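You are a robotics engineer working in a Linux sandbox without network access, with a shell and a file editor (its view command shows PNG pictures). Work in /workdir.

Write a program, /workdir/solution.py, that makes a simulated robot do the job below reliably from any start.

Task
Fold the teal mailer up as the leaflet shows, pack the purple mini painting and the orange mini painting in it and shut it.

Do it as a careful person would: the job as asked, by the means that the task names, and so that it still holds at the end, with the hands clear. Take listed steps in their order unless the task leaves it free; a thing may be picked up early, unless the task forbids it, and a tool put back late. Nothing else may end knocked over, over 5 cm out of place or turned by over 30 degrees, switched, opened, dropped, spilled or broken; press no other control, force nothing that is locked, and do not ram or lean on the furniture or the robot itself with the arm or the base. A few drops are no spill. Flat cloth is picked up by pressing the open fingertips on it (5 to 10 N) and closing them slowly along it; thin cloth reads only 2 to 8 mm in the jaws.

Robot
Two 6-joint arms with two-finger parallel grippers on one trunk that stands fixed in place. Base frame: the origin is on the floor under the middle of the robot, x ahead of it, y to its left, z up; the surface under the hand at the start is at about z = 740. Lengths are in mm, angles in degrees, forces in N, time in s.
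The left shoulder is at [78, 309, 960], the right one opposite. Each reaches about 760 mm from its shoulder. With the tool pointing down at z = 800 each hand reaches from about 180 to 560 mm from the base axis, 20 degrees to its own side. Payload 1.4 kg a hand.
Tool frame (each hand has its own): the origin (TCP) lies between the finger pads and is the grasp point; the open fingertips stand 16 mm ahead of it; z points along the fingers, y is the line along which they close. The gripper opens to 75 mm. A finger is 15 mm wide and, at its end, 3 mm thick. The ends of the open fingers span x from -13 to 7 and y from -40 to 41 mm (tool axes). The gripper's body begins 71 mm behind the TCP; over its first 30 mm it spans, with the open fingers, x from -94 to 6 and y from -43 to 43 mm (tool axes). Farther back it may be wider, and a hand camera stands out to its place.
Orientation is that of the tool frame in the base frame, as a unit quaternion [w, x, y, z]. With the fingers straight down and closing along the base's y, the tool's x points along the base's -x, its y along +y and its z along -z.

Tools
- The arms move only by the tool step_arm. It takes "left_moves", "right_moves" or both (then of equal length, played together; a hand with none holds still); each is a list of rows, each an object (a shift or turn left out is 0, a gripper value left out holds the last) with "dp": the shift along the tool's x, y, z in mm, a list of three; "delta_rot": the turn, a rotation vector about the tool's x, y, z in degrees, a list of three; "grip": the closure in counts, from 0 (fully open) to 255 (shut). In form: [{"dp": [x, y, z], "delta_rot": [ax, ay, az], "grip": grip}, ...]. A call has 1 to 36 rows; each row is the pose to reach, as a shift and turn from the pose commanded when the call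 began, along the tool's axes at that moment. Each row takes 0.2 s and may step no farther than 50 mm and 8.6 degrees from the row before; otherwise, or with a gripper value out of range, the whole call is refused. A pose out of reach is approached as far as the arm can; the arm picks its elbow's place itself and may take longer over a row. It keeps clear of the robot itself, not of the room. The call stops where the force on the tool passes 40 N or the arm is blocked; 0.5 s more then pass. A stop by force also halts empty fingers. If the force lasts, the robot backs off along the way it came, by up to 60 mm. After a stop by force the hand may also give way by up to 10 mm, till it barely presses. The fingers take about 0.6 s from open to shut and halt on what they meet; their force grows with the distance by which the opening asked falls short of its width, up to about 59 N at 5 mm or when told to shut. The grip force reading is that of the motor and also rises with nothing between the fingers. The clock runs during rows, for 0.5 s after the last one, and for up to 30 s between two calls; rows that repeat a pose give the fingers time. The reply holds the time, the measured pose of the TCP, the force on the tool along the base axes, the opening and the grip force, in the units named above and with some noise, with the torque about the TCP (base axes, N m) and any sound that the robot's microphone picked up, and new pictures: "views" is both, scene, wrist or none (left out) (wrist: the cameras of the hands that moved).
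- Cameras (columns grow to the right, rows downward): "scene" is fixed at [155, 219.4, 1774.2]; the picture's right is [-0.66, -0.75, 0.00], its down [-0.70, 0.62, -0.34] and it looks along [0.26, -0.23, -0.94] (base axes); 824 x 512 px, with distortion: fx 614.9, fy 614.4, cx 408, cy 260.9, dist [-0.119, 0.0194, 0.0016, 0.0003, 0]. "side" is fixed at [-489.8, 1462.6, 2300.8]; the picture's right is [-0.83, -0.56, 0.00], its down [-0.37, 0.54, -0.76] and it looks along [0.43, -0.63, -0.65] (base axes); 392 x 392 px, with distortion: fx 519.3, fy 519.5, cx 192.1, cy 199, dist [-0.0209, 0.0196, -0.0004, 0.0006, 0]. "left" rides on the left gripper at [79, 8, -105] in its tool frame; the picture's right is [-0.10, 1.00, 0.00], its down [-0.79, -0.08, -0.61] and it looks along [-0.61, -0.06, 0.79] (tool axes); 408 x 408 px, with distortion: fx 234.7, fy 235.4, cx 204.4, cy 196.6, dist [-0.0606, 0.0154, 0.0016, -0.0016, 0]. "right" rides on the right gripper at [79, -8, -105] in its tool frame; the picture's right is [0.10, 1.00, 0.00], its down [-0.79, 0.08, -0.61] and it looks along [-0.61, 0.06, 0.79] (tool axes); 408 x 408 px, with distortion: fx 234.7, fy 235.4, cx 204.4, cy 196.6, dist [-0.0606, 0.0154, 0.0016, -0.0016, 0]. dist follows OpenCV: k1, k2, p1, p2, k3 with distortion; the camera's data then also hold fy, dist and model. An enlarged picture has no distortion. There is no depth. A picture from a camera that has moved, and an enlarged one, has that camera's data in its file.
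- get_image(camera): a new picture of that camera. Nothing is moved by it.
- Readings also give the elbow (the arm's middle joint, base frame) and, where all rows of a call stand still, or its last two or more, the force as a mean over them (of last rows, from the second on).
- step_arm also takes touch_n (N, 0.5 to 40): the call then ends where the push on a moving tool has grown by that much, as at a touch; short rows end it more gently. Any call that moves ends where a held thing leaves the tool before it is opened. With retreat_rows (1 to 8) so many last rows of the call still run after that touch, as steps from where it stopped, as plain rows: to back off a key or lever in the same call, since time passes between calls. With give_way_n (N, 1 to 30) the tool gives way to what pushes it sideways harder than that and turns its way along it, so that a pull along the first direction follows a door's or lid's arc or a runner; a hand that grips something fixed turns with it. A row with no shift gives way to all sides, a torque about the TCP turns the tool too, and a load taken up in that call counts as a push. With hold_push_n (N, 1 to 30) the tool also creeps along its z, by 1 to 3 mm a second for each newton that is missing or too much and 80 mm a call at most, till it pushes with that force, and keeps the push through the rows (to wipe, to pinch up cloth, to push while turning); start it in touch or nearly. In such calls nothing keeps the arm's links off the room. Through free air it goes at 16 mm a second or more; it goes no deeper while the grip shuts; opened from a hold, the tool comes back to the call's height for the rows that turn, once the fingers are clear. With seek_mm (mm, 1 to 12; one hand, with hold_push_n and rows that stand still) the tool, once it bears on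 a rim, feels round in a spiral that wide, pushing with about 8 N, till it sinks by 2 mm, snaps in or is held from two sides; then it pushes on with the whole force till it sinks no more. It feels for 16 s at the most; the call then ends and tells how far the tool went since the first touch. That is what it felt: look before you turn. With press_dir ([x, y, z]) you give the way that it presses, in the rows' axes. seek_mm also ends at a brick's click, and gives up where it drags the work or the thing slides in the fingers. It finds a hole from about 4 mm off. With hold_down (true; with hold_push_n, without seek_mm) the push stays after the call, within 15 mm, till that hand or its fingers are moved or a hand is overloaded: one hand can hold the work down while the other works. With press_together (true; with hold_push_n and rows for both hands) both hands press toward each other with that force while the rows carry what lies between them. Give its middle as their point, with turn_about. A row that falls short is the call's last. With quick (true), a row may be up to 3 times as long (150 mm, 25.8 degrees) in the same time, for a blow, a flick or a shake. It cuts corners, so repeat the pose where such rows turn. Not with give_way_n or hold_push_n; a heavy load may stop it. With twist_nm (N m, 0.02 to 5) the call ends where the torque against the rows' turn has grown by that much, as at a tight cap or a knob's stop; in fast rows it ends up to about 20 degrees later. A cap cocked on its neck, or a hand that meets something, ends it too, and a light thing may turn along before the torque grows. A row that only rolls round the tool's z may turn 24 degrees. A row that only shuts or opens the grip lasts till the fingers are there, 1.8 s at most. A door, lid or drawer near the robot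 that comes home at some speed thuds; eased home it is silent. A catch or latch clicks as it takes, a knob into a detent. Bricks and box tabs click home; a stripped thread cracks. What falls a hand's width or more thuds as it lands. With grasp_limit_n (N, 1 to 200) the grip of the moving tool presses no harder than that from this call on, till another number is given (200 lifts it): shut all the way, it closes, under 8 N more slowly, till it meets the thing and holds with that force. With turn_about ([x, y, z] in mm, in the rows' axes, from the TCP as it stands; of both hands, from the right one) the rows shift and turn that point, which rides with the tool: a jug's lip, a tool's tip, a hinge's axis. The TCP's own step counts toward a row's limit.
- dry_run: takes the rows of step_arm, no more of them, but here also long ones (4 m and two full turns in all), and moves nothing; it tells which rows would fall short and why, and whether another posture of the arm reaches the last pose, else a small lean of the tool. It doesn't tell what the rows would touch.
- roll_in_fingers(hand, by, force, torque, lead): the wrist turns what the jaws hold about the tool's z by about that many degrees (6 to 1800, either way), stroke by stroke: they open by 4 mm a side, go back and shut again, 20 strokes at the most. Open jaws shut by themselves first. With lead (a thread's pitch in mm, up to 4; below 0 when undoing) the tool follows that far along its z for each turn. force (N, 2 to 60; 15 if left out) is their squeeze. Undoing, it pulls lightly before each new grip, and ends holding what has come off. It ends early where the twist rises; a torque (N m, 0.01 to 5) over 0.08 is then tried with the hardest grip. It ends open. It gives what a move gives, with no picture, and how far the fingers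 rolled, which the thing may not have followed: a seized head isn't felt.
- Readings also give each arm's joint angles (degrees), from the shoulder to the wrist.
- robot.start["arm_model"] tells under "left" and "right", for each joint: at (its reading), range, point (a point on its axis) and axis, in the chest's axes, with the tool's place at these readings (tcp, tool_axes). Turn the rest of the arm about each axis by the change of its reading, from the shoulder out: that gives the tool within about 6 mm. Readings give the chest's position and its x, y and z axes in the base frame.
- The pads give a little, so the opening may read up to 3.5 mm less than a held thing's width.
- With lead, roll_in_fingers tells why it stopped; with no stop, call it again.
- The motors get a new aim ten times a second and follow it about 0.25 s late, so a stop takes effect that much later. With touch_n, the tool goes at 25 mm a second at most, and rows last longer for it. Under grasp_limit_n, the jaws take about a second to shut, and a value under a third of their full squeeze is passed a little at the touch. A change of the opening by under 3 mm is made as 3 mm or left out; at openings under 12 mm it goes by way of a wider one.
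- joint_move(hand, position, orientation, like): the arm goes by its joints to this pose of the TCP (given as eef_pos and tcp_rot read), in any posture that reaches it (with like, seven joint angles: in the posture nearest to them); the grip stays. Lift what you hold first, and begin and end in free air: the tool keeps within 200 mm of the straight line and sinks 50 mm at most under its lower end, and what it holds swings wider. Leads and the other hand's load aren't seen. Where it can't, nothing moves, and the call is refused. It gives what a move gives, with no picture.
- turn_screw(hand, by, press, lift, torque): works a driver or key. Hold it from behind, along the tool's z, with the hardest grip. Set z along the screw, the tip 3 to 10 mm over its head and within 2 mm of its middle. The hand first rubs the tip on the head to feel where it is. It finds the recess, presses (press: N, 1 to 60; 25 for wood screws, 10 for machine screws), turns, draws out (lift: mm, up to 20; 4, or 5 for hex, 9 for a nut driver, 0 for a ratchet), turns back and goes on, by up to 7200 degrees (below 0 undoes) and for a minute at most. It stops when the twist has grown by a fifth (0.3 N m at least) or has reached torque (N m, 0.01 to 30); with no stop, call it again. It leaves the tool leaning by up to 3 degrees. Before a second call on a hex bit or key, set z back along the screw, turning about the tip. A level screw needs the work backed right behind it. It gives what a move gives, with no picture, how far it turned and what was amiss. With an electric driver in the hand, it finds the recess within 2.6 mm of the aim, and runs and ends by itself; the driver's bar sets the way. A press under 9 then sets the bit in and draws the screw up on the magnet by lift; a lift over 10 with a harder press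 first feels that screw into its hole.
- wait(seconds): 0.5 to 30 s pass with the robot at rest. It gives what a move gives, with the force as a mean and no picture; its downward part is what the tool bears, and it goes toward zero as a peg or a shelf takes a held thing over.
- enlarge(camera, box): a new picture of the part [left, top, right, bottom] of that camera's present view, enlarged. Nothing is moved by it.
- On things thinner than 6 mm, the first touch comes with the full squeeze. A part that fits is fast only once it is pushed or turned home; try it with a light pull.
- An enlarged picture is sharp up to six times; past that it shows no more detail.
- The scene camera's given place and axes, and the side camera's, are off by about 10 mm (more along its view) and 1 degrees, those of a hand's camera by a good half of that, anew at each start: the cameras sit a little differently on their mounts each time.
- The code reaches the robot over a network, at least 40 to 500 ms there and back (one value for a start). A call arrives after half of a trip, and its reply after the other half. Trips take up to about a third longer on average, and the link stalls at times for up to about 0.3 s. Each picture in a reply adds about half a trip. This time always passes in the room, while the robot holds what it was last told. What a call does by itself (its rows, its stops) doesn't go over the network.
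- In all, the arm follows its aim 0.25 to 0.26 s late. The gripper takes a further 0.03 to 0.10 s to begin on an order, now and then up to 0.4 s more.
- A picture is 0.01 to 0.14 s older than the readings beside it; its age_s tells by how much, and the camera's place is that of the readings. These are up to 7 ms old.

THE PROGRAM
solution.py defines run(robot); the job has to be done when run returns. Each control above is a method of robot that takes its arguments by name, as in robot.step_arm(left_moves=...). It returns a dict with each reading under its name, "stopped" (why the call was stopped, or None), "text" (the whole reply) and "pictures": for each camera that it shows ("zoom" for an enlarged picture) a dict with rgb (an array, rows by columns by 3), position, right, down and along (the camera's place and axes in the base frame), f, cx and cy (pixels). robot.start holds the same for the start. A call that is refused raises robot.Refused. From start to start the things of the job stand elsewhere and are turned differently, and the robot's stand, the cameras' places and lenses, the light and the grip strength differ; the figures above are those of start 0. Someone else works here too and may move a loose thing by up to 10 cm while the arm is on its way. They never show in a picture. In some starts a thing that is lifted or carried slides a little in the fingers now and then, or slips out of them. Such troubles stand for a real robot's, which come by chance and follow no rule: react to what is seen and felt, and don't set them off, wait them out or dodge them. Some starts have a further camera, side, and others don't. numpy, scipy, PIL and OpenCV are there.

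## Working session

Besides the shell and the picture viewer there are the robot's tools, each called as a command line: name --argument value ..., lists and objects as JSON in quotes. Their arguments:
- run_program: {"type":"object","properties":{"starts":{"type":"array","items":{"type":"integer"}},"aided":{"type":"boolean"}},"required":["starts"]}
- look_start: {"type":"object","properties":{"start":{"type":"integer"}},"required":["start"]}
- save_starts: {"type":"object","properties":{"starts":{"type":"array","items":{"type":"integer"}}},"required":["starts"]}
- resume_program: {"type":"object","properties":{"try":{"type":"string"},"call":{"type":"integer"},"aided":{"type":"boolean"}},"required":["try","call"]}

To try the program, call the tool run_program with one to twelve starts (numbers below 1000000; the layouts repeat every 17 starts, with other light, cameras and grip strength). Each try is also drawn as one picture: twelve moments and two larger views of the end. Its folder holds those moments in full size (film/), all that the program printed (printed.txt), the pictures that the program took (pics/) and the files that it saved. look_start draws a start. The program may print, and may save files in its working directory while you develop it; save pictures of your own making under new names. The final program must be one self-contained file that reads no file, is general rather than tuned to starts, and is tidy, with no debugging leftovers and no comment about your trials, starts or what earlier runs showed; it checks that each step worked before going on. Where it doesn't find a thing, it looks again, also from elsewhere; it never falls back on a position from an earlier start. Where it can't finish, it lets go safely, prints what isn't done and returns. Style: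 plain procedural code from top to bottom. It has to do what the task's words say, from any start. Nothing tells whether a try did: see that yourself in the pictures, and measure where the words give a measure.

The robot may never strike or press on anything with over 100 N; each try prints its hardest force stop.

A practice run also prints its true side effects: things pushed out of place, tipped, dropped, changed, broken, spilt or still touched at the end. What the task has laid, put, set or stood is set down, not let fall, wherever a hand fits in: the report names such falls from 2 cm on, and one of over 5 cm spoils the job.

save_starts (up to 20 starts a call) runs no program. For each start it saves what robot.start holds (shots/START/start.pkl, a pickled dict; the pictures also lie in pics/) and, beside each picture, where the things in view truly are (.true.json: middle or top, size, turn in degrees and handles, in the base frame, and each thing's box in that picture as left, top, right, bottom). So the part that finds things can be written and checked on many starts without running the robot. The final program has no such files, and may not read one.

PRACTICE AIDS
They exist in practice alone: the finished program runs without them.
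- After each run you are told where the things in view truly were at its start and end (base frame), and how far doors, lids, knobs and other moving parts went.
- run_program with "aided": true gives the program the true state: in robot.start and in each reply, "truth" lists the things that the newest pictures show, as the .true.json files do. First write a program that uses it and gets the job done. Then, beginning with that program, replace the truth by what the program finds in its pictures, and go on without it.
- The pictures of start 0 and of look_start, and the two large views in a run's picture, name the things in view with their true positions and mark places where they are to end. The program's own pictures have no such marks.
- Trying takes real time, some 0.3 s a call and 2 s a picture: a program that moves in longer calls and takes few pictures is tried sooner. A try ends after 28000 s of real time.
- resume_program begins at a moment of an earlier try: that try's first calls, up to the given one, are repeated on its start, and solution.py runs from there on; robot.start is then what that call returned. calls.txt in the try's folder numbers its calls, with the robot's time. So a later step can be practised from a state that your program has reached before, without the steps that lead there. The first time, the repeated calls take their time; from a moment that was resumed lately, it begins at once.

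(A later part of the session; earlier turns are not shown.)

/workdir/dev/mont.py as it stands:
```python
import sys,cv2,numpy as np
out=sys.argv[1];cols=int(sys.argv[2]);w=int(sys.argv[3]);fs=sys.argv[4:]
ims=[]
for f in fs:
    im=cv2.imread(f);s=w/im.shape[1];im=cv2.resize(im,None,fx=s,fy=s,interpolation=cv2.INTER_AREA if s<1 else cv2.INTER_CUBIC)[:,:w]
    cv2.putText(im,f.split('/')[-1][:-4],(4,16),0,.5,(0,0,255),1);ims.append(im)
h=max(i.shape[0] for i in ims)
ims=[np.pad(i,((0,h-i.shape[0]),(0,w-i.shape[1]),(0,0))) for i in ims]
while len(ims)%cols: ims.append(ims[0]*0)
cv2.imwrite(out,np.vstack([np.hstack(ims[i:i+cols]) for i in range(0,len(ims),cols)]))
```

```bash
cd /workdir/dev; cat src/70_lid.py src/90_main.py
```

```text
# ---------------------------------------------------------------- packing

def packing_place():
    """Where the box stands with its lid alongside the right arm, clear of the wrist."""
    x = np.clip(S["table"]["near"] + 112, 375, 410)
    return vec(x, 20, np.degrees(np.arctan2(320, x - 60)) - 174)


def over_box(x, y, z, width=SHUT, press=0.0):
    return way(at(x, y, z), tool_axes(-UP, along(0, -1, 0)), width, -press * UP)


def round_the_lid(width):
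    """Waypoints from behind the lid, round its wing, to over the box."""
    return [over_box(*point, width) for point in ((270, 110, 50), (250, 20, 88), (230, -8, 88), (14, -2, 88))]


def in_box(colour, layer):
    """Place of a painting in the mailer's frame, if the right camera sees it lie within the walls, on so many others."""
    seen = see_painting(photo("right"), colour, 2 * HALF + layer * PAINTING[2])
    if not seen or seen[1] > 8:
        return None
    x, y, _ = rot([0, 0, -S["place"][2]]) @ (vec(*seen[0][:2], TABLE) - at(0, 0, 0))
    turn = wrap(2 * (seen[0][2] - S["place"][2])) / 2
    print('  in_box', vec(x, y, turn, seen[1]))
    corners = (CORNERS @ rot([0, 0, turn]).T)[:, :2] + (x, y)
    return (x, y, turn) if (abs(corners) < (86, 62)).all() else None


def pack(colour, layer):
    """Lay a painting in the box, on as many others as layer says; True if it is then seen to lie there."""
    rest = 2 * HALF + layer * PAINTING[2] + 5

    def set_down(x):
        move({"right": [over_box(x, -2, rest + 3), over_box(x, -2, rest, press=2)]}, step=7)
        open_up("right", 59)
        move({"right": [here("right", (88 - rest) * UP)]}, step=10)

    park("right")
    take_painting(colour, level=True)
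    move({"right": [here("right", 20 * UP)]})
    path = round_the_lid(SHUT)
    for leg in (route("right", here("right"), path[0])[1], path[1:3], path[3:]):
        if holds_painting():
            move({"right": leg}, step=24)
    if holds_painting():
        settle("right")
        set_down(14)
    else:
        print("the %s painting slipped out of the fingers" % colour)
        travel("right", over_box(14, -2, 88, 59))
    place = in_box(colour, layer)
    if place and abs(place[0]) > 10 and abs(place[1]) < 9 and abs(place[2]) < 5:
        # Off the middle it would be in a wing's way.
        grasp = over_box(14 + max(place[0], 0), place[1], rest, 62)
        move({"right": [raised(grasp, 25)]}, step=10)
        settle("right")
        move({"right": [grasp]}, step=7)
        move({"right": [dict(grasp, width=SHUT)]}, dwell=4, grasp_limit_n=GRIP)
        move({"right": [here("right", 3 * UP)]})
        set_down(14 + max(-place[0], 0))
        place = in_box(colour, layer)
    move({"right": [over_box(230, -8, 88, 59)]}, step=30)
    DBG('packed')
    return place is not None


# ---------------------------------------------------------------- the lid

def wing_pusher(hand):
    def pusher(angle, force=0.0):
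        point, push = behind("right wing", {"back": 90, "right wing": angle}, 121, 176, force)
        return pose(hand, point, 10 - .425 * max(angle, 0), np.interp(angle, (0, 28), (64, 72)), -120, push=push)

    return pusher


def flap_pusher(angle, force=0.0):
    point, push = behind("flap", {"back": 90, "flap": angle}, 25, 272, force)
    slants = (np.interp(angle, (0, 25, 80), values) for values in ((9, 14, 15), (73, 68, 50), (-110, -120, -120)))
    return pose("right", point, *slants, push=push)


def crease(hand, name, pusher, over, rest, most):
    """Bend a panel so far that it springs back to about where it belongs."""
    first = fold(name) - 14
    travel(hand, backed(pusher(first), 20))
    move({hand: [pusher(first)]}, step=12)
    sweep(hand, pusher, np.arange(over, first + 16, -14)[::-1], most)
    wait(4)
    DBG('held', hand)
    move({hand: [pusher(angle) for angle in range(over - 5, rest - 25, -10)]}, step=12)
    move({hand: [backed(here(hand), 60)]})
    S["folds"][name] = rest
    DBG('rest')


def astride(hand, lid, flap=119, spare=0, force=0.0, ahead=0):
    """One fingertip is on the lid and the other holds the flap in; ahead slides the first to the lid's edge."""
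    lean = np.interp(lid, (0, 30, 55, 67, 90), (6, 22, 35, 40, 32))
    folds, jaw = {"back": 90, "lid": lid, "flap": flap}, vec(0, cos(lean), sin(lean))
    on_flap, (edge, normal) = behind("flap", folds, 8, 263.5, 1)[0], behind("lid", folds, 8, 219, 1)
    width = (edge - on_flap) @ normal / (jaw @ normal) + spare
    point = ahead * edge + (1 - ahead) * (on_flap + width * jaw)
    axes = tool_axes(-sided(hand, sin(20), -sin(lean) * cos(20), cos(lean) * cos(20)), SIDE[hand] * along(*jaw))
    spring = np.interp(flap, (70, 119), (0, 1)) * np.interp(lid, (20, 54, 69), (2.2, .6, 0))
    push = force * normal + spring * vec(0, sin(lid), -cos(lid))
    return way(at(0, 0, 0) + sided(hand, *point), axes, width - 3, sided(hand, *push), vec(2, SIDE[hand] * width / 2, 16))


def shut_lid(hand):
    """Swing the lid down with its flap held in till the flap is behind the front wall."""
    holder = OTHER[hand]
    hold_down(holder, pose(holder, (86, 0, 68), 0, 30, -90, push=(0, 0, -15)))
    start, first = np.clip(fold("lid"), 0, 40), fold("flap") - 16
    travel(hand, backed(astride(hand, start, first, 24), 20))
    move({hand: [astride(hand, start, flap, 20) for flap in np.linspace(first, 118, 6)] + [astride(hand, start)]}, step=8)
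    DBG('astride', hand)
    sweep(hand, lambda lid, force: astride(hand, lid, force=force), np.linspace(start + 8, 54, 6), most=6, slack=0)
    DBG('54', hand)
    sweep(hand, lambda lid, force: astride(hand, lid, force=force), (60, 66), most=6, slack=0)
    DBG('66', hand)
    sweep(hand, lambda lid, force: astride(hand, lid, force=force, ahead=1), (69, 76, 83), most=5, slack=0)
    DBG('83', hand)
    let_up(hand, 90)
    let_up(holder)
    S["folds"].update(lid=82, flap=92)
    DBG('rest')


def press_lid(hand):
    """Press the lid home; True if it went level with the walls."""
    hold_down(hand, pose(hand, (0, -46, 68), 0, 25, -90, push=(0, 0, -12)))
    wait(2)
    DBG('pressed', hand)
    level = true_tip(hand)[2] < TABLE + 70
    let_up(hand)
    S["folds"].update(lid=90, flap=90)
    DBG('rest')
    return level


# ---------------------------------------------------------------- the job

def begin(robot):
    S.update({"robot": robot, "reply": robot.start, "clicks": 0, "folds": {}, "locked": set(), "scene error": np.zeros(6)})
    for hand in SIDE:
        S[hand] = dict(zero=np.zeros(6), mount=np.zeros(6), tip=TIP)
        take_over(hand)


def survey():
    """Find the blank, calibrate the arms and cameras on it, and measure the table."""
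    for _ in range(3):
        find_blank()
        cameras = calibrate()
        if cameras:
            break
    else:
        raise Trouble("the arms could not be calibrated")
    left, right, scene = overviews()
    fitted, _, agree, _ = fit_camera(scene, S["place"])
    if agree > 60:
        S["scene error"] = np.r_[rotvec(scene["axes"].T @ fitted["axes"]), (fitted["position"] - scene["position"]) @ scene["axes"]]
    measure_table(cameras + [left, right, shifted(scene, S["scene error"])])


def work_place():
    """Where the folding begins: front wall to the robot, and the lid clear of the far things."""
    table = S["table"]
    x = np.clip(max(min(350, table["far"] - 295), table["near"] + 80), 292, 375)
    return vec(x, max(-335, table["right"] + 80) + 355, -90)


def attempt(step, *arguments):
    """Do a step; if it goes wrong, free the hands and begin it again."""
    for _ in range(3):
        try:
            return step(*arguments)
        except Trouble as trouble:
            print("trying again, as", trouble)
            free_hands()
    return step(*arguments)


def folding_place():
    return vec(366, 20, -90)


def lay_out():
    slide_blank(work_place())


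def raise_back_wall():
    for _ in range(8):
        look("right", "back", "right back ear")
        if fold("back") > 36:
            return
        if fold("back") > 12:
            stand_back_wall()
        elif fold("right back ear") > 11:
            start_back_wall()
        else:
            lift_back_ear()
    raise Trouble("the back wall would not come up")


def raise_front_wall():
    for _ in range(7):
        look("right", "front", "back", "right back ear")
        if fold("front") > 73:
            return
        shift_mailer(vec(max(407, S["table"]["near"] + 120), work_place()[1], -65), leeway=30)
        if fold("front") > 14:
            crease_front_wall()
        else:
            start_front_wall()
    raise Trouble("the front wall would not come up")


def finish_back_wall():
    for _ in range(4):
        look("right", "back", "right back ear")
        if fold("back") > 72:
            return
        shift_mailer(folding_place())
        crease_back_wall()
    raise Trouble("the back wall would not stay up")


def turn_ears_in(hand):
    ears = {end: "%s %s ear" % (hand, end) for end in ("back", "front")}
    for _ in range(4):
        look(hand, "front", "back", *ears.values())
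        ends = [end for end, name in ears.items() if fold(name) < 68]
        if not ends:
            return
        shift_mailer(folding_place())
        hold_side(OTHER[hand], (0, -20))
        for end in ends:
            fold_ear(hand, end)
        let_up(OTHER[hand])
    raise Trouble("the %s ears would not stay in" % hand)


def lock_side(hand):
    outer = hand + " outer"
    for _ in range(5):
        look(hand, *([] if S["locked"] else ["front", "back"]), *([outer] if outer in S["folds"] else []))
        if fold(outer) > 70:
            S["folds"].update(side_folds(90, 180, hand))
            if locked(hand):
                return
        elif fold(hand + " inner") > 45:
            S["folds"].update(side_folds(fold(outer), 107, hand))
            S["locked"].discard(hand)
        shift_mailer(folding_place())
        if not S["locked"] and min(fold("front"), fold("back")) < 77 and fold(outer) <= 70:
            right_walls()
            look(hand, "front", "back")
        roll_side(hand)
    raise Trouble("the %s side would not lock" % hand)


def pack_painting(colour, layer):
    for _ in range(3):
        look("right")
        shift_mailer(packing_place(), ["right"])
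        if pack(colour, layer):
            return
    raise Trouble("the %s painting did not get into the box" % colour)


def turn_right_wing_in():
    """Crease the right wing and the flap while the left hand holds the lid."""
    for _ in range(4):
        look("right", "lid", "flap", "right wing")
        if fold("right wing") > 77 and fold("flap") > 50:
            return
        shift_mailer(folding_place(), ["right"])
        clamp("left", on_panel("lid", S["folds"], 62, 190, 20, 44, hand="left"), 85, 40)
        bear_down("left", 12)
        if fold("right wing") <= 77:
            crease("right", "right wing", wing_pusher("right"), 162, 92, 5.5)
        if fold("flap") <= 50:
            crease("right", "flap", flap_pusher, 112, 63, 6)
        let_go("left", 85)
    raise Trouble("the lid's right wing and flap would not stay in")


def turn_left_wing_in():
    """Crease the left wing while the right hand holds the front wall."""
    for _ in range(4):
        look("left", "lid", "left wing")
        if fold("left wing") > 77:
            return
        shift_mailer(folding_place(), ["right"])
        park("left")
        clamp("right", pose("right", (30, -57, 44), 0, 46, -180, 32), 45, 40)
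        bear_down("right", 14)
        crease("left", "left wing", wing_pusher("left"), 163, 92, 5.5)
        let_go("right", 10, 45)
    raise Trouble("the lid's left wing would not stay in")


def close_lid():
    for _ in range(4):
        look("right", "lid")
        if fold("lid") > 72:
            if shows_card(photo("right"), [(x, -70, 30) for x in range(-40, 41, 10)]):
                raise Trouble("the flap is outside the front wall")
            if press_lid("right"):
                return
        else:
            locate("right", ["flap"])
            if fold("lid") < 15:
                shift_mailer(folding_place(), ["right"], leeway=25)
            shut_lid("left")
    raise Trouble("the lid would not shut")


STEPS = [
    ("finding the mailer", survey),
    ("laying the purple painting aside", set_aside, "purple"),
    ("laying the orange painting aside", set_aside, "orange"),
    ("laying the blank out", lay_out),
    ("lifting the back wall", raise_back_wall),
    ("folding the front wall up", raise_front_wall),
    ("folding the back wall up", finish_back_wall),
    ("folding the right ears in", turn_ears_in, "right"),
    ("folding the left ears in", turn_ears_in, "left"),
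    ("locking the right side", lock_side, "right"),
    ("locking the left side", lock_side, "left"),
    ("packing the purple painting", pack_painting, "purple", 0),
    ("packing the orange painting", pack_painting, "orange", 1),
    ("folding the right wing and the flap in", turn_right_wing_in),
    ("folding the left wing in", turn_left_wing_in),
    ("shutting the lid", close_lid),
]


def run(robot):
    dev_start(robot)
    for index, (_, step, *arguments) in enumerate(STEPS):
        if SKIP(index): continue
        try:
            attempt(step, *arguments)
        except (Trouble, robot.Refused) as trouble:
            print("stopped, as", trouble)
            print("not done:", "; ".join(entry[0] for entry in STEPS[index:]))
            free_hands()
            return
        DONE(index)
    park("left", "right")
    print("the mailer is folded, packed and shut")
```

View /workdir/runs/099_start69/film.png

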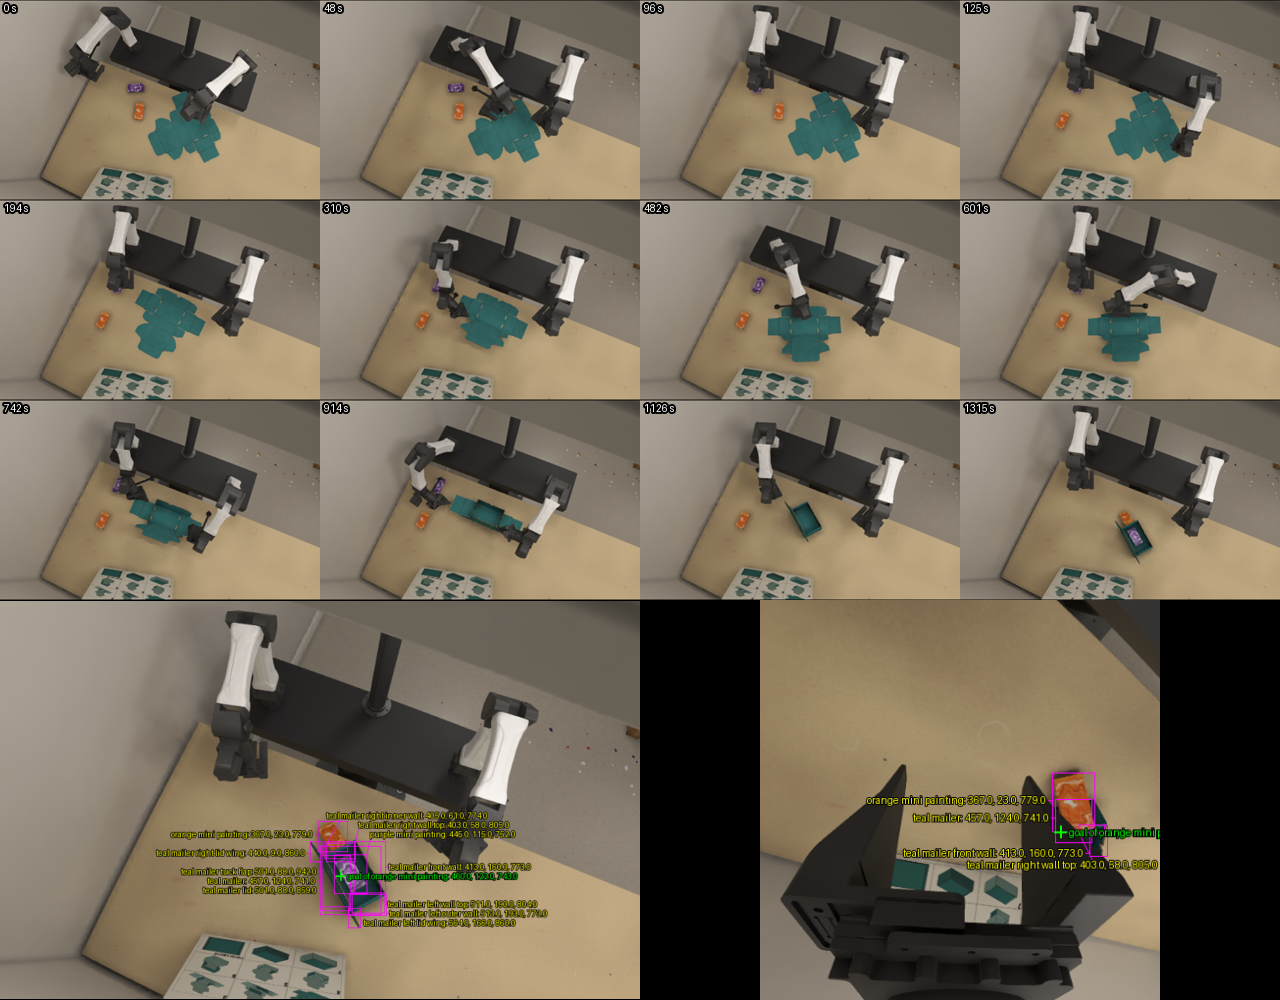

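```bash
cd /workdir/runs/099_start69; awk '$1>=672 && $1<=708' calls.txt | cut -c1-220; ls pics | tail -32; ls film; cat printed.txt | tail -20 | cut -c1-400
```

```text
672 1156.6 s step_arm
673 1157.4 s step_arm
674 1158.2 s step_arm
675 1159.4 s step_arm
676 1165.2 s step_arm
677 1167.2 s step_arm
678 1169.6 s step_arm
679 1169.7 s get_image
680 1169.8 s get_image
681 1174.3 s step_arm
682 1174.4 s get_image
683 1175.5 s step_arm
684 1176.3 s step_arm
685 1177.4 s step_arm
686 1178.2 s step_arm
687 1178.9 s step_arm
688 1180.1 s step_arm
689 1182.9 s step_arm
690 1183.7 s step_arm
691 1188.7 s step_arm
692 1190.7 s step_arm
693 1193.3 s step_arm
694 1194.1 s step_arm
695 1194.9 s step_arm
696 1195.7 s step_arm
697 1198.5 s step_arm
698 1199.5 s step_arm
699 1201.5 s step_arm
700 1203.5 s step_arm
701 1203.6 s get_image
702 1205.9 s step_arm
703 1205.9 s enlarge
704 1208.4 s step_arm
705 1208.5 s get_image
706 1218.6 s step_arm
707 1219.9 s step_arm
708 1221.7 s step_arm
697_right.json
697_right.png
699_right.json
699_right.png
719_right.json
719_right.png
721_zoom.json
721_zoom.png
723_right.json
723_right.png
725_right.json
725_right.png
727_right.json
727_right.png
737_right.json
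737_right.png
738_scene.json
738_scene.png
740_right.json
740_right.png
759_right.json
759_right.png
761_zoom.json
761_zoom.png
763_right.json
763_right.png
776_right.json
776_right.png
788_right.json
788_right.png
800_right.json
800_right.png
00_0s.png
01_48s.png
02_96s.png
03_125s.png
04_194s.png
05_310s.png
06_482s.png
07_601s.png
08_742s.png
09_914s.png
10_1126s.png
11_1315s.png
trying again, as the right arm can't reach a waypoint
trying again, as the right arm can't reach a waypoint
trying again, as the right arm can't reach a waypoint
stopped, as the right arm can't reach a waypoint
```

```bash
cd /workdir/dev; cat src/50_handle.py; cat hook.py
```

```text
def find_painting(colour):
    """Look for a painting from more and more places till it is seen whole."""
    stands = [None, (340, -200, 0), (420, -120, 0), (300, -280, -20), (330, -60, 20), (440, -260, 0)]
    partly = []
    for stand in stands:
        if stand:
            travel("right", way((*stand[:2], 930), rot(stand[2] * UP) @ rot([0, -4, 0]) @ DOWN, OPEN))
        for name in ("right", "scene"):
            seen = see_painting(photo(name), colour)
            if seen and seen[1] < 5:
                return seen[0]
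            partly += [seen] if seen else []
    if not partly:
        raise Trouble("the %s painting was not found" % colour)
    return min(partly, key=lambda seen: seen[1])[0]


def painting_grasp(place, level=False):
    """The least slanted waypoint that takes a painting across its width, or None.

    The level grasp, for packing, is off the middle, so that the gripper's body clears the box's left wall.
    """
    slants = [(0, 0)] if level else sorted(((a, b) for a in range(-15, 16, 5) for b in range(-35, 26, 5)),
                                           key=lambda slant: 3 * abs(slant[0]) + abs(slant[1]))
    for slant in slants:
        turns = [rot(UP * (place[2] + flip)) @ DOWN @ rot([*slant, 0]) for flip in (0, 180)]
        options = [way(vec(*place[:2], TABLE + 5) + level * 13 * axes[:, 0], axes, 68) for axes in turns]
        best = max(options, key=lambda w: margin("right", w))
        if min(margin("right", raised(best, z)) for z in (0, 70)) > 3:
            return best
    return None


def draw_in(place):
    """Draw a painting that can't be gripped where it lies toward a handier spot, by a fingertip on its top."""
    top, onward = vec(*place[:2], TABLE + PAINTING[2]), unit(vec(310 - place[0], -270 - place[1], 0))
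    slants = ((vec(1, -.2, 0), 42), (vec(60, -420, top[2]) - top, 25), (vec(60, -420, top[2]) - top, 50))
    press = first_fit("right", [way(top, tool_axes(leaning(toward, lean), np.cross(UP, toward)) @ rot(-90 * UP), SHUT, -3 * UP)
                                for toward, lean in slants])
    hold_down("right", press)
    move({"right": [here("right", distance * onward, push=2 * onward - 3 * UP) for distance in (10, 60)]}, step=5)
    let_up("right")
    park("right")


def take_painting(colour, level=False):
    """Grip a painting where it lies. Returns its place and the grasp."""
    for _ in range(6):
        place = find_painting(colour)
        grasp = painting_grasp(place, level) or painting_grasp(place)
        if grasp is None:
            draw_in(place)
            continue
        travel("right", raised(grasp, 70))
        seen = see_painting(photo("right"), colour)
        if not seen or np.linalg.norm(seen[0][:2] - place[:2]) > 20:
            park("right")
            continue
        if seen[1] < 4:
            place = seen[0]
        grasp = painting_grasp(place, level) or painting_grasp(place) or grasp
        travel("right", raised(grasp, 40))
        move({"right": [raised(grasp, 24)]})
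        settle("right")
        move({"right": [grasp]}, step=8)
        move({"right": [dict(grasp, width=SHUT)]}, dwell=4, grasp_limit_n=GRIP)
        if holds_painting():
            return place, grasp
        move({"right": [dict(grasp, width=OPEN), raised(grasp, 70)]}, grasp_limit_n=200)
        park("right")
    raise Trouble("the %s painting could not be gripped" % colour)


def holds_painting():
    return abs(opening("right") - PAINTING[1] + 1) < 5 and S["reply"]["right_grip_force"] > GRIP / 4


def set_aside(colour):
    """Lay a painting by the table's right edge, clear of the folding and where it can be gripped upright."""
    aside = max(-335, S["table"]["right"] + 80)
    for _ in range(4):
        place = find_painting(colour)
        inmost = (CORNERS @ rot([0, 0, place[2]]).T)[:, 1].max() + place[1]
        if inmost < aside + 40 and painting_grasp(place, level=True):
            S[colour] = place
            return
        other = find_painting("orange" if colour == "purple" else "purple")
        place, grasp = take_painting(colour)
        spots = [vec(x, aside, TABLE + 5) for x in range(int(max(280, S["table"]["near"] + 70)), 521, 10)]
        spots.sort(key=lambda s: .01 * abs(s[0] - 520 * (colour == "orange")) - min(np.linalg.norm(s[:2] - other[:2]), 135))
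        goal = first_fit("right", [dict(grasp, point=spot, axes=rot(UP * (turn + flip - place[2])) @ grasp["axes"], width=SHUT)
                                   for spot in spots for turn in (0, 25, -25, 50, -50) for flip in (0, 180)])
        move({"right": [here("right", 24 * UP)]})
        move({"right": swing_path("right", here("right"), raised(goal, 24))}, step=20, turn=5)
        if holds_painting():
            move({"right": [dict(goal, push=-1.5 * UP)]}, step=6)
        move({"right": [here("right", width=70)]}, dwell=2, grasp_limit_n=200)
        move({"right": [here("right", 35 * UP)]})
        park("right")
    raise Trouble("the %s painting could not be set aside" % colour)


# ---------------------------------------------------------------- sliding the blank

# Pairs of inside corners of the blank's outline that two fingertips can steer it by.
CORNER_PAIRS = [((-144, -64), (144, 64)), ((-144, 64), (144, -64)), ((-100, 123), (144, -64)), ((100, 123), (-144, -64)),
                ((-100, 123), (100, 123))]


def on_blank(place, x, y):
    return vec(place[0], place[1], TABLE) + rot([0, 0, place[2]]) @ vec(x, y, 0)


def slide_path(start, goal, count=12):
    """Places from start to goal that keep the blank short of the table's far limit."""
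    outline = np.vstack([panel[3] for panel in PANELS.values()])
    first, last = on_blank(start, 0, 55), on_blank(goal, 0, 55)
    path = []
    for part in np.linspace(0, 1, count + 1):
        turn = start[2] + wrap(goal[2] - start[2]) * part
        x, y, _ = first + (last - first) * part - rot([0, 0, turn]) @ vec(0, 55, 0)
        farthest = x + (outline @ vec(cos(turn), -sin(turn))).max()
        path.append(vec(x - max(0, farthest - S["table"]["far"] + 10) * (0 < part < 1), y, turn))
    return path


def fingertip_tracks(hand, corner, path):
    """For several leans of a shut hand, waypoints that come down before a corner of the blank and follow it as far as they can."""
    mouth = corner + np.sign(corner) * ((10, 3) if corner[1] > 100 else (6, 6))
    points = [on_blank(path[0], *mouth)] + [on_blank(place, *corner) for place in path]
    for lean, bearing in ((15, None), (20, 70), (20, 110), (22, 25), (25, None), (35, None), (45, None)):
        track = []
        for before, point in zip(points[:1] + points, points):
            toward = (vec(60, 420 * SIDE[hand], 0) - point) * (1, 1, 0) if bearing is None else vec(cos(bearing), SIDE[hand] * sin(bearing), 0)
            axes = tool_axes(leaning(toward, lean), np.cross(UP, toward if bearing and bearing < 90 else -toward))
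            onward = (point - before) / (np.linalg.norm(point - before) + 1e-6)
            hard = way(point, axes, SHUT, 4 * onward - 2 * UP)
            if min(margin(hand, hard), margin(hand, raised(hard, 50))) < 3 or point[0] < S["table"]["near"] + 12:
                break
            track.append(dict(hard, push=1.6 * (onward - UP)))
        yield lean, track, [hand_balls(hand, waypoint, SHUT) for waypoint in track]


def plan_slide(path):
    """The two hands' tracks that take the blank farthest along a path, with the least lean."""
    best = 0, {}
    for pair in CORNER_PAIRS:
        for corners in (pair, pair[::-1]):
            options = [fingertip_tracks(hand, corner, path) for hand, corner in zip(SIDE, corners)]
            for left, right in itertools.product(*options):
                count = ([arm_gap(*balls) > 5 for balls in zip(left[2], right[2])] + [False]).index(False)
                score = count - max(left[0], right[0]) / 12 - (left[0] + right[0]) / 100
                if count > 2 and (score > best[0] or not best[1]):
                    best = score, {"left": left[1][:count], "right": right[1][:count]}
    if not best[1]:
        raise Trouble("no corners of the blank can be reached")
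    return best[1]


def steer(tracks):
    """Draw fingertips lightly over the table along their tracks, pulling as hard as friction asks."""
    pulls = {hand: np.zeros(3) for hand in tracks}
    stages = list(zip(*tracks.values()))
    for stage in stages + stages[-1:] * 3:
        move({hand: [dict(goal, push=goal["push"] + pulls[hand])] for hand, goal in zip(tracks, stage)}, step=8)
        lags = {hand: (goal["point"] - true_tip(hand)) * (1, 1, 0) for hand, goal in zip(tracks, stage)}
        print('   ', *[f"{h[0]} lag{lags[h][:2]} z{true_tip(h)[2]-TABLE:.1f} pull{np.linalg.norm(pulls[h]):.1f}" for h in tracks])
        if stage is stages[-1] and max(map(np.linalg.norm, lags.values())) < 3:
            return
        for hand, lag in lags.items():
            pulls[hand] += .1 * lag
            pulls[hand] *= min(1, 4 / (np.linalg.norm(pulls[hand]) + 1e-6))


def slide_blank(goal):
    """Steer the blank to a place with a fingertip of each hand in a corner of its outline."""
    for _ in range(9):
        park("left", "right")
        locate("right")
        print('  slide from', S['place'], 'to', goal)
        x, y, turn = S["place"] - goal
        if -15 < x < 9 and abs(y) < 22 and abs(wrap(turn)) < 5:
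            return
        path = slide_path(S["place"], goal)
        tracks = plan_slide(path)
        print('  plan', [(loc(t[0]['point']).round(), round(np.degrees(np.arccos(-t[0]['axes'][2,2]))), len(t)) for t in tracks.values()])
        for hand in SIDE:
            travel(hand, raised(tracks[hand][0], 50))
        locate("right")
        seen, S["place"] = S["place"], path[0]
        if np.linalg.norm(wrap(seen - path[0]) * (1, 1, 3)) > 15:
            S["place"] = seen
            continue
        for track in tracks.values():
            track[:2] = [carried(waypoint, seen) for waypoint in track[:2]]
        move({hand: [raised(tracks[hand][0], 8)] for hand in SIDE})
        settle(*SIDE)
        move({hand: [dict(tracks[hand][0], push=-3 * UP)] for hand in SIDE}, step=4)
        steer({hand: track[1:] for hand, track in tracks.items()})
        move({hand: [eased(hand), raised(eased(hand), 50)] for hand in SIDE}, step=12)
        S["place"] = path[len(tracks["left"]) - 2]
    raise Trouble("the blank could not be slid into place")



# ======== DEV HOOK
import pickle as _pk, os as _os, threading as _th, time as _time
np.set_printoptions(precision=1, suppress=True, linewidth=200)
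TRUTH = {}
def _note(r):
    for t in (r.get('truth') or []): TRUTH[t['name'].replace('teal mailer ', '')] = dict(t, seen=r.get('clock'))
class Spy:
    def __init__(s, r): s.r = r; s.start = r.start; s.Refused = r.Refused; s.n = 0; _note(r.start)
    def __getattr__(s, k):
        def f(**a):
            r = getattr(s.r, k)(**a); s.n += 1; _note(r)
            for l in r['text'].split('\n'):
                if k in ('step_arm','wait') and not l.startswith(('left_', 'right_', 'chest', 'clock', 'truth')) and 'joints allow' not in l and 'stops so far' not in l and l.strip(): print('  >>', l[:160])
            for h in SIDE:
                F = np.linalg.norm(r.get(h + '_contact_force', 0))
                if F > 30 and k == 'step_arm' and abs(F - s.__dict__.get(h, 0)) > 2: print('  FORCE', h, round(F), np.array(r[h + '_contact_force']), 't%.0f' % r['clock']); s.__dict__[h] = F
            return r
        return f
def loc(p): return rot([0, 0, -S['place'][2]]) @ (p - at(0, 0, 0))
def truth(tag=''):
    ab = lambda n: ''.join(w[0] for w in n.split()).upper() + ('p' if n.endswith('top') else '')
    m = TRUTH.get('teal mailer')
    if m: print(f"  T{S['reply']['clock']:.0f} {tag} box", m['centre'], m['yaw'], m.get('tilt'), ' '.join(f"{ab(n)}={t['now']:.0f}" for n, t in sorted(TRUTH.items()) if abs(t.get('now', 0)) > 3.4))
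def peek(tag='', w=100, p=None):
    c = shifted(S['cam0'], S['scene error']); u, v = project(c, at(0, 20, 40) if p is None else p); H, W = S['cam0']['rgb'].shape[:2]; wx = w * W / H
    S['robot'].enlarge(camera='scene', box=[int(max(0, u - wx)), int(max(0, v - w)), int(min(W, u + wx)), int(min(H, v + w))]); truth(tag)
def rep(*hs):
    print(f"   t{S['reply']['clock']:.0f}", *[f"{h[0]} {loc(true_tip(h))} e{loc(true_tip(h)) - loc(here(h)['point'])} o{opening(h):.1f}/{S['reply'][h+'_grip_force']:.1f}" for h in hs])
_CK = {}
def ck(name):
    _CK[name] = (S['robot'].n + S.get('n0', 0), _pk.dumps({k: ({a: b for a, b in v.items() if a not in ('pictures', 'arm_model', 'truth')} if k == 'reply' else v) for k, v in S.items() if k != 'robot'}))
    _pk.dump(_CK, open('ck.pkl', 'wb')); print('== ck', name, _CK[name][0], 't%.0f' % S['reply']['clock'])
def _bark(): print('WATCHDOG', flush=True); _os._exit(1)
_t = _th.Timer(WD_SECONDS, _bark); _t.daemon = True; _t.start()
def dev_start(robot):
    robot = Spy(robot)
    if RESUME:
        n, blob = RESUME; S.update(_pk.loads(blob)); S['robot'] = robot; S['n0'] = n; S.setdefault('locked', {h for h in SIDE if h + ' outer' in S['folds']})
    else:
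        begin(robot); c = camera_of(robot.start['pictures']['scene']); c['rgb'] = np.zeros(c['rgb'].shape[:2] + (0,)); S['cam0'] = c
    return robot
def DBG(tag, *hs):
    if hs: rep(*hs)
    peek(tag)
def tipzoom(h, tip, w=34, tag=''):
    s = SIDE[h]; d = vec(*tip) - vec(79, 8 * s, -105)
    rt = vec(-.1 * s, 1, 0); dn = vec(-.79, -.08 * s, -.61); al = vec(-.61, -.06 * s, .79)
    u = 204 + 235 * d @ rt / (d @ al); v = 197 + 235 * d @ dn / (d @ al)
    S['robot'].enlarge(camera=h, box=[int(max(0,u - w)), int(max(0,v - w)), int(min(408,u + w)), int(min(408,v + w))]); rep(h)
    if tag: truth(tag)
def dry(h, p, R):
    p0, R0 = S[h]['command']
    return S['robot'].dry_run(**{h + '_moves': [dict(dp=(R0.T @ (p - p0)).tolist(), delta_rot=rotvec(R0.T @ R).tolist())]})['text']
_ZN=[0]
def ZOOM(h, w=100, tip=None):
    s = SIDE[h]; d = vec(2,0,16) - vec(79, 8 * s, -105)
    rt = vec(-.1 * s, 1, 0); dn = vec(-.79, -.08 * s, -.61); al = vec(-.61, -.06 * s, .79)
    u = 204 + 235 * d @ rt / (d @ al); v = 197 + 235 * d @ dn / (d @ al)
    r = S['robot'].enlarge(camera=h, box=[int(max(0,u - w)), int(max(0,v - w)), int(min(408,u + w)), int(min(408,v + w))])
    pic = r['pictures']['zoom']; c = camera_of(pic); tcp, axes = read_pose(h)
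    c.update(joints=read_joints(h), in_tool=(axes.T @ (c["position"] - tcp), axes.T @ c["axes"])); c = mounted(c, h, S[h]['zero'], S[h]['mount'])
    im = np.ascontiguousarray(pic['rgb'][..., ::-1]); L = lambda P, col: cv2.polylines(im, [np.int32(np.clip(project(c, P), -2000, 2000) * 8)], True, col, 1, cv2.LINE_AA, 3)
    for n, (R, t) in panel_frames(S['place'], S['folds']).items():
        k = vec(*PANELS[n][3]); L(np.c_[k, np.full(len(k), 3)] @ R.T + t, (0, 0, 255))
    p, R = true_pose(h); o = opening(h) / 2
    for g in (-1, 1): L(vec((7, g * o, 16), (7, g * (o + 3), 16), (-3, g * (o + 3), 16), (-3, g * o, 16)) @ R.T + p, (0, 255, 255))
    _ZN[0] += 1; cv2.imwrite('z%02d.png' % _ZN[0], im); rep(h)
def DBG2(angle, force, h):
    e = loc(true_tip(h)) - loc(here(h)['point']); print(f"[{angle:.0f}:F{force:.1f} e{e[0]:.0f},{e[1]:.0f},{e[2]:.0f}]", end='')

import sys as _sys, builtins as _b
_LOG = open('log.txt', 'w')
def print(*a, **k):
    _b.print(*a, **k, file=_LOG, flush=True)
    if VERBOSE or (a and isinstance(a[0], str) and a[0].startswith(('stopped', 'trying', 'the mailer', 'while'))): _b.print(*a, **k, flush=True)
def SEEN(loose):
    print('  see', S['place'], {n: round(S['folds'][n]) for n in loose}); truth('seen')
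def SKIP(i): return i <= S.get('done', -1) or i > LAST
def DONE(i):
    S['done'] = i; ck('s%d' % i); print('=====', STEPS[i][0], 'real %.0f' % (_time.time() - _T0), 'cpu %.0f' % _time.process_time(), S.get('table') if i == 0 else '')
_T0 = _time.time(); VERBOSE = False; LAST = 99

_locate = locate; _photo = photo; _DUMP = []
def photo(name):
    c = _photo(name); S['lastcam'] = None; _LAST[name] = c; return c
_LAST = {}
def locate(hand, loose=()):
    before = S['place'].copy(), dict(S['folds'])
    try: _locate(hand, loose)
    finally:
        c = _LAST[hand]; _DUMP.append(dict(cam=dict(c, rgb=c['rgb'].astype(np.uint8)), before=before, after=(S['place'].copy(), dict(S['folds'])), loose=loose, t=S['reply']['clock'], hand=hand,
            truth={n: t.get('now', t.get('centre')) for n, t in TRUTH.items()}))
        _pk.dump(_DUMP[-1], open('loc%03d.pkl' % len(_DUMP), 'wb'))
```

```bash
cd /workdir/dev; P=/workdir/runs/099_start69/pics; ls $P | tail -40 | grep png | tr '\n' ' '; python3 mont.py /tmp/m.png 4 400 $P/697_right.png $P/699_right.png $P/719_right.png $P/721_zoom.png $P/723_right.png $P/725_right.png $P/727_right.png $P/737_right.png $P/738_scene.png $P/740_right.png $P/759_right.png $P/761_zoom.png; awk '$1>=640 && $1<=672' /workdir/runs/099_start69/calls.txt | tr '\n' ';'
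```

```text
678_zoom.png 681_left.png 684_right.png 695_right.png 697_right.png 699_right.png 719_right.png 721_zoom.png 723_right.png 725_right.png 727_right.png 737_right.png 738_scene.png 740_right.png 759_right.png 761_zoom.png 763_right.png 776_right.png 788_right.png 800_right.png 640 1111.5 s get_image;641 1113.2 s step_arm;642 1113.3 s get_image;643 1114.3 s step_arm;644 1115.1 s step_arm;645 1115.9 s step_arm;646 1116.7 s step_arm;647 1117.5 s step_arm;648 1118.7 s step_arm;649 1121.9 s step_arm;650 1122.6 s step_arm;651 1126.2 s step_arm;652 1128.2 s step_arm;653 1130.8 s step_arm;654 1131.7 s step_arm;655 1132.5 s step_arm;656 1134.2 s step_arm;657 1137.4 s step_arm;658 1139.0 s step_arm;659 1140.2 s step_arm;660 1142.4 s step_arm;661 1142.5 s get_image;662 1144.8 s step_arm;663 1144.8 s enlarge;664 1147.3 s step_arm;665 1147.4 s get_image;666 1151.3 s step_arm;667 1151.4 s get_image;668 1153.9 s step_arm;669 1154.0 s get_image;670 1155.1 s step_arm;671 1155.8 s step_arm;672 1156.6 s step_arm;
```

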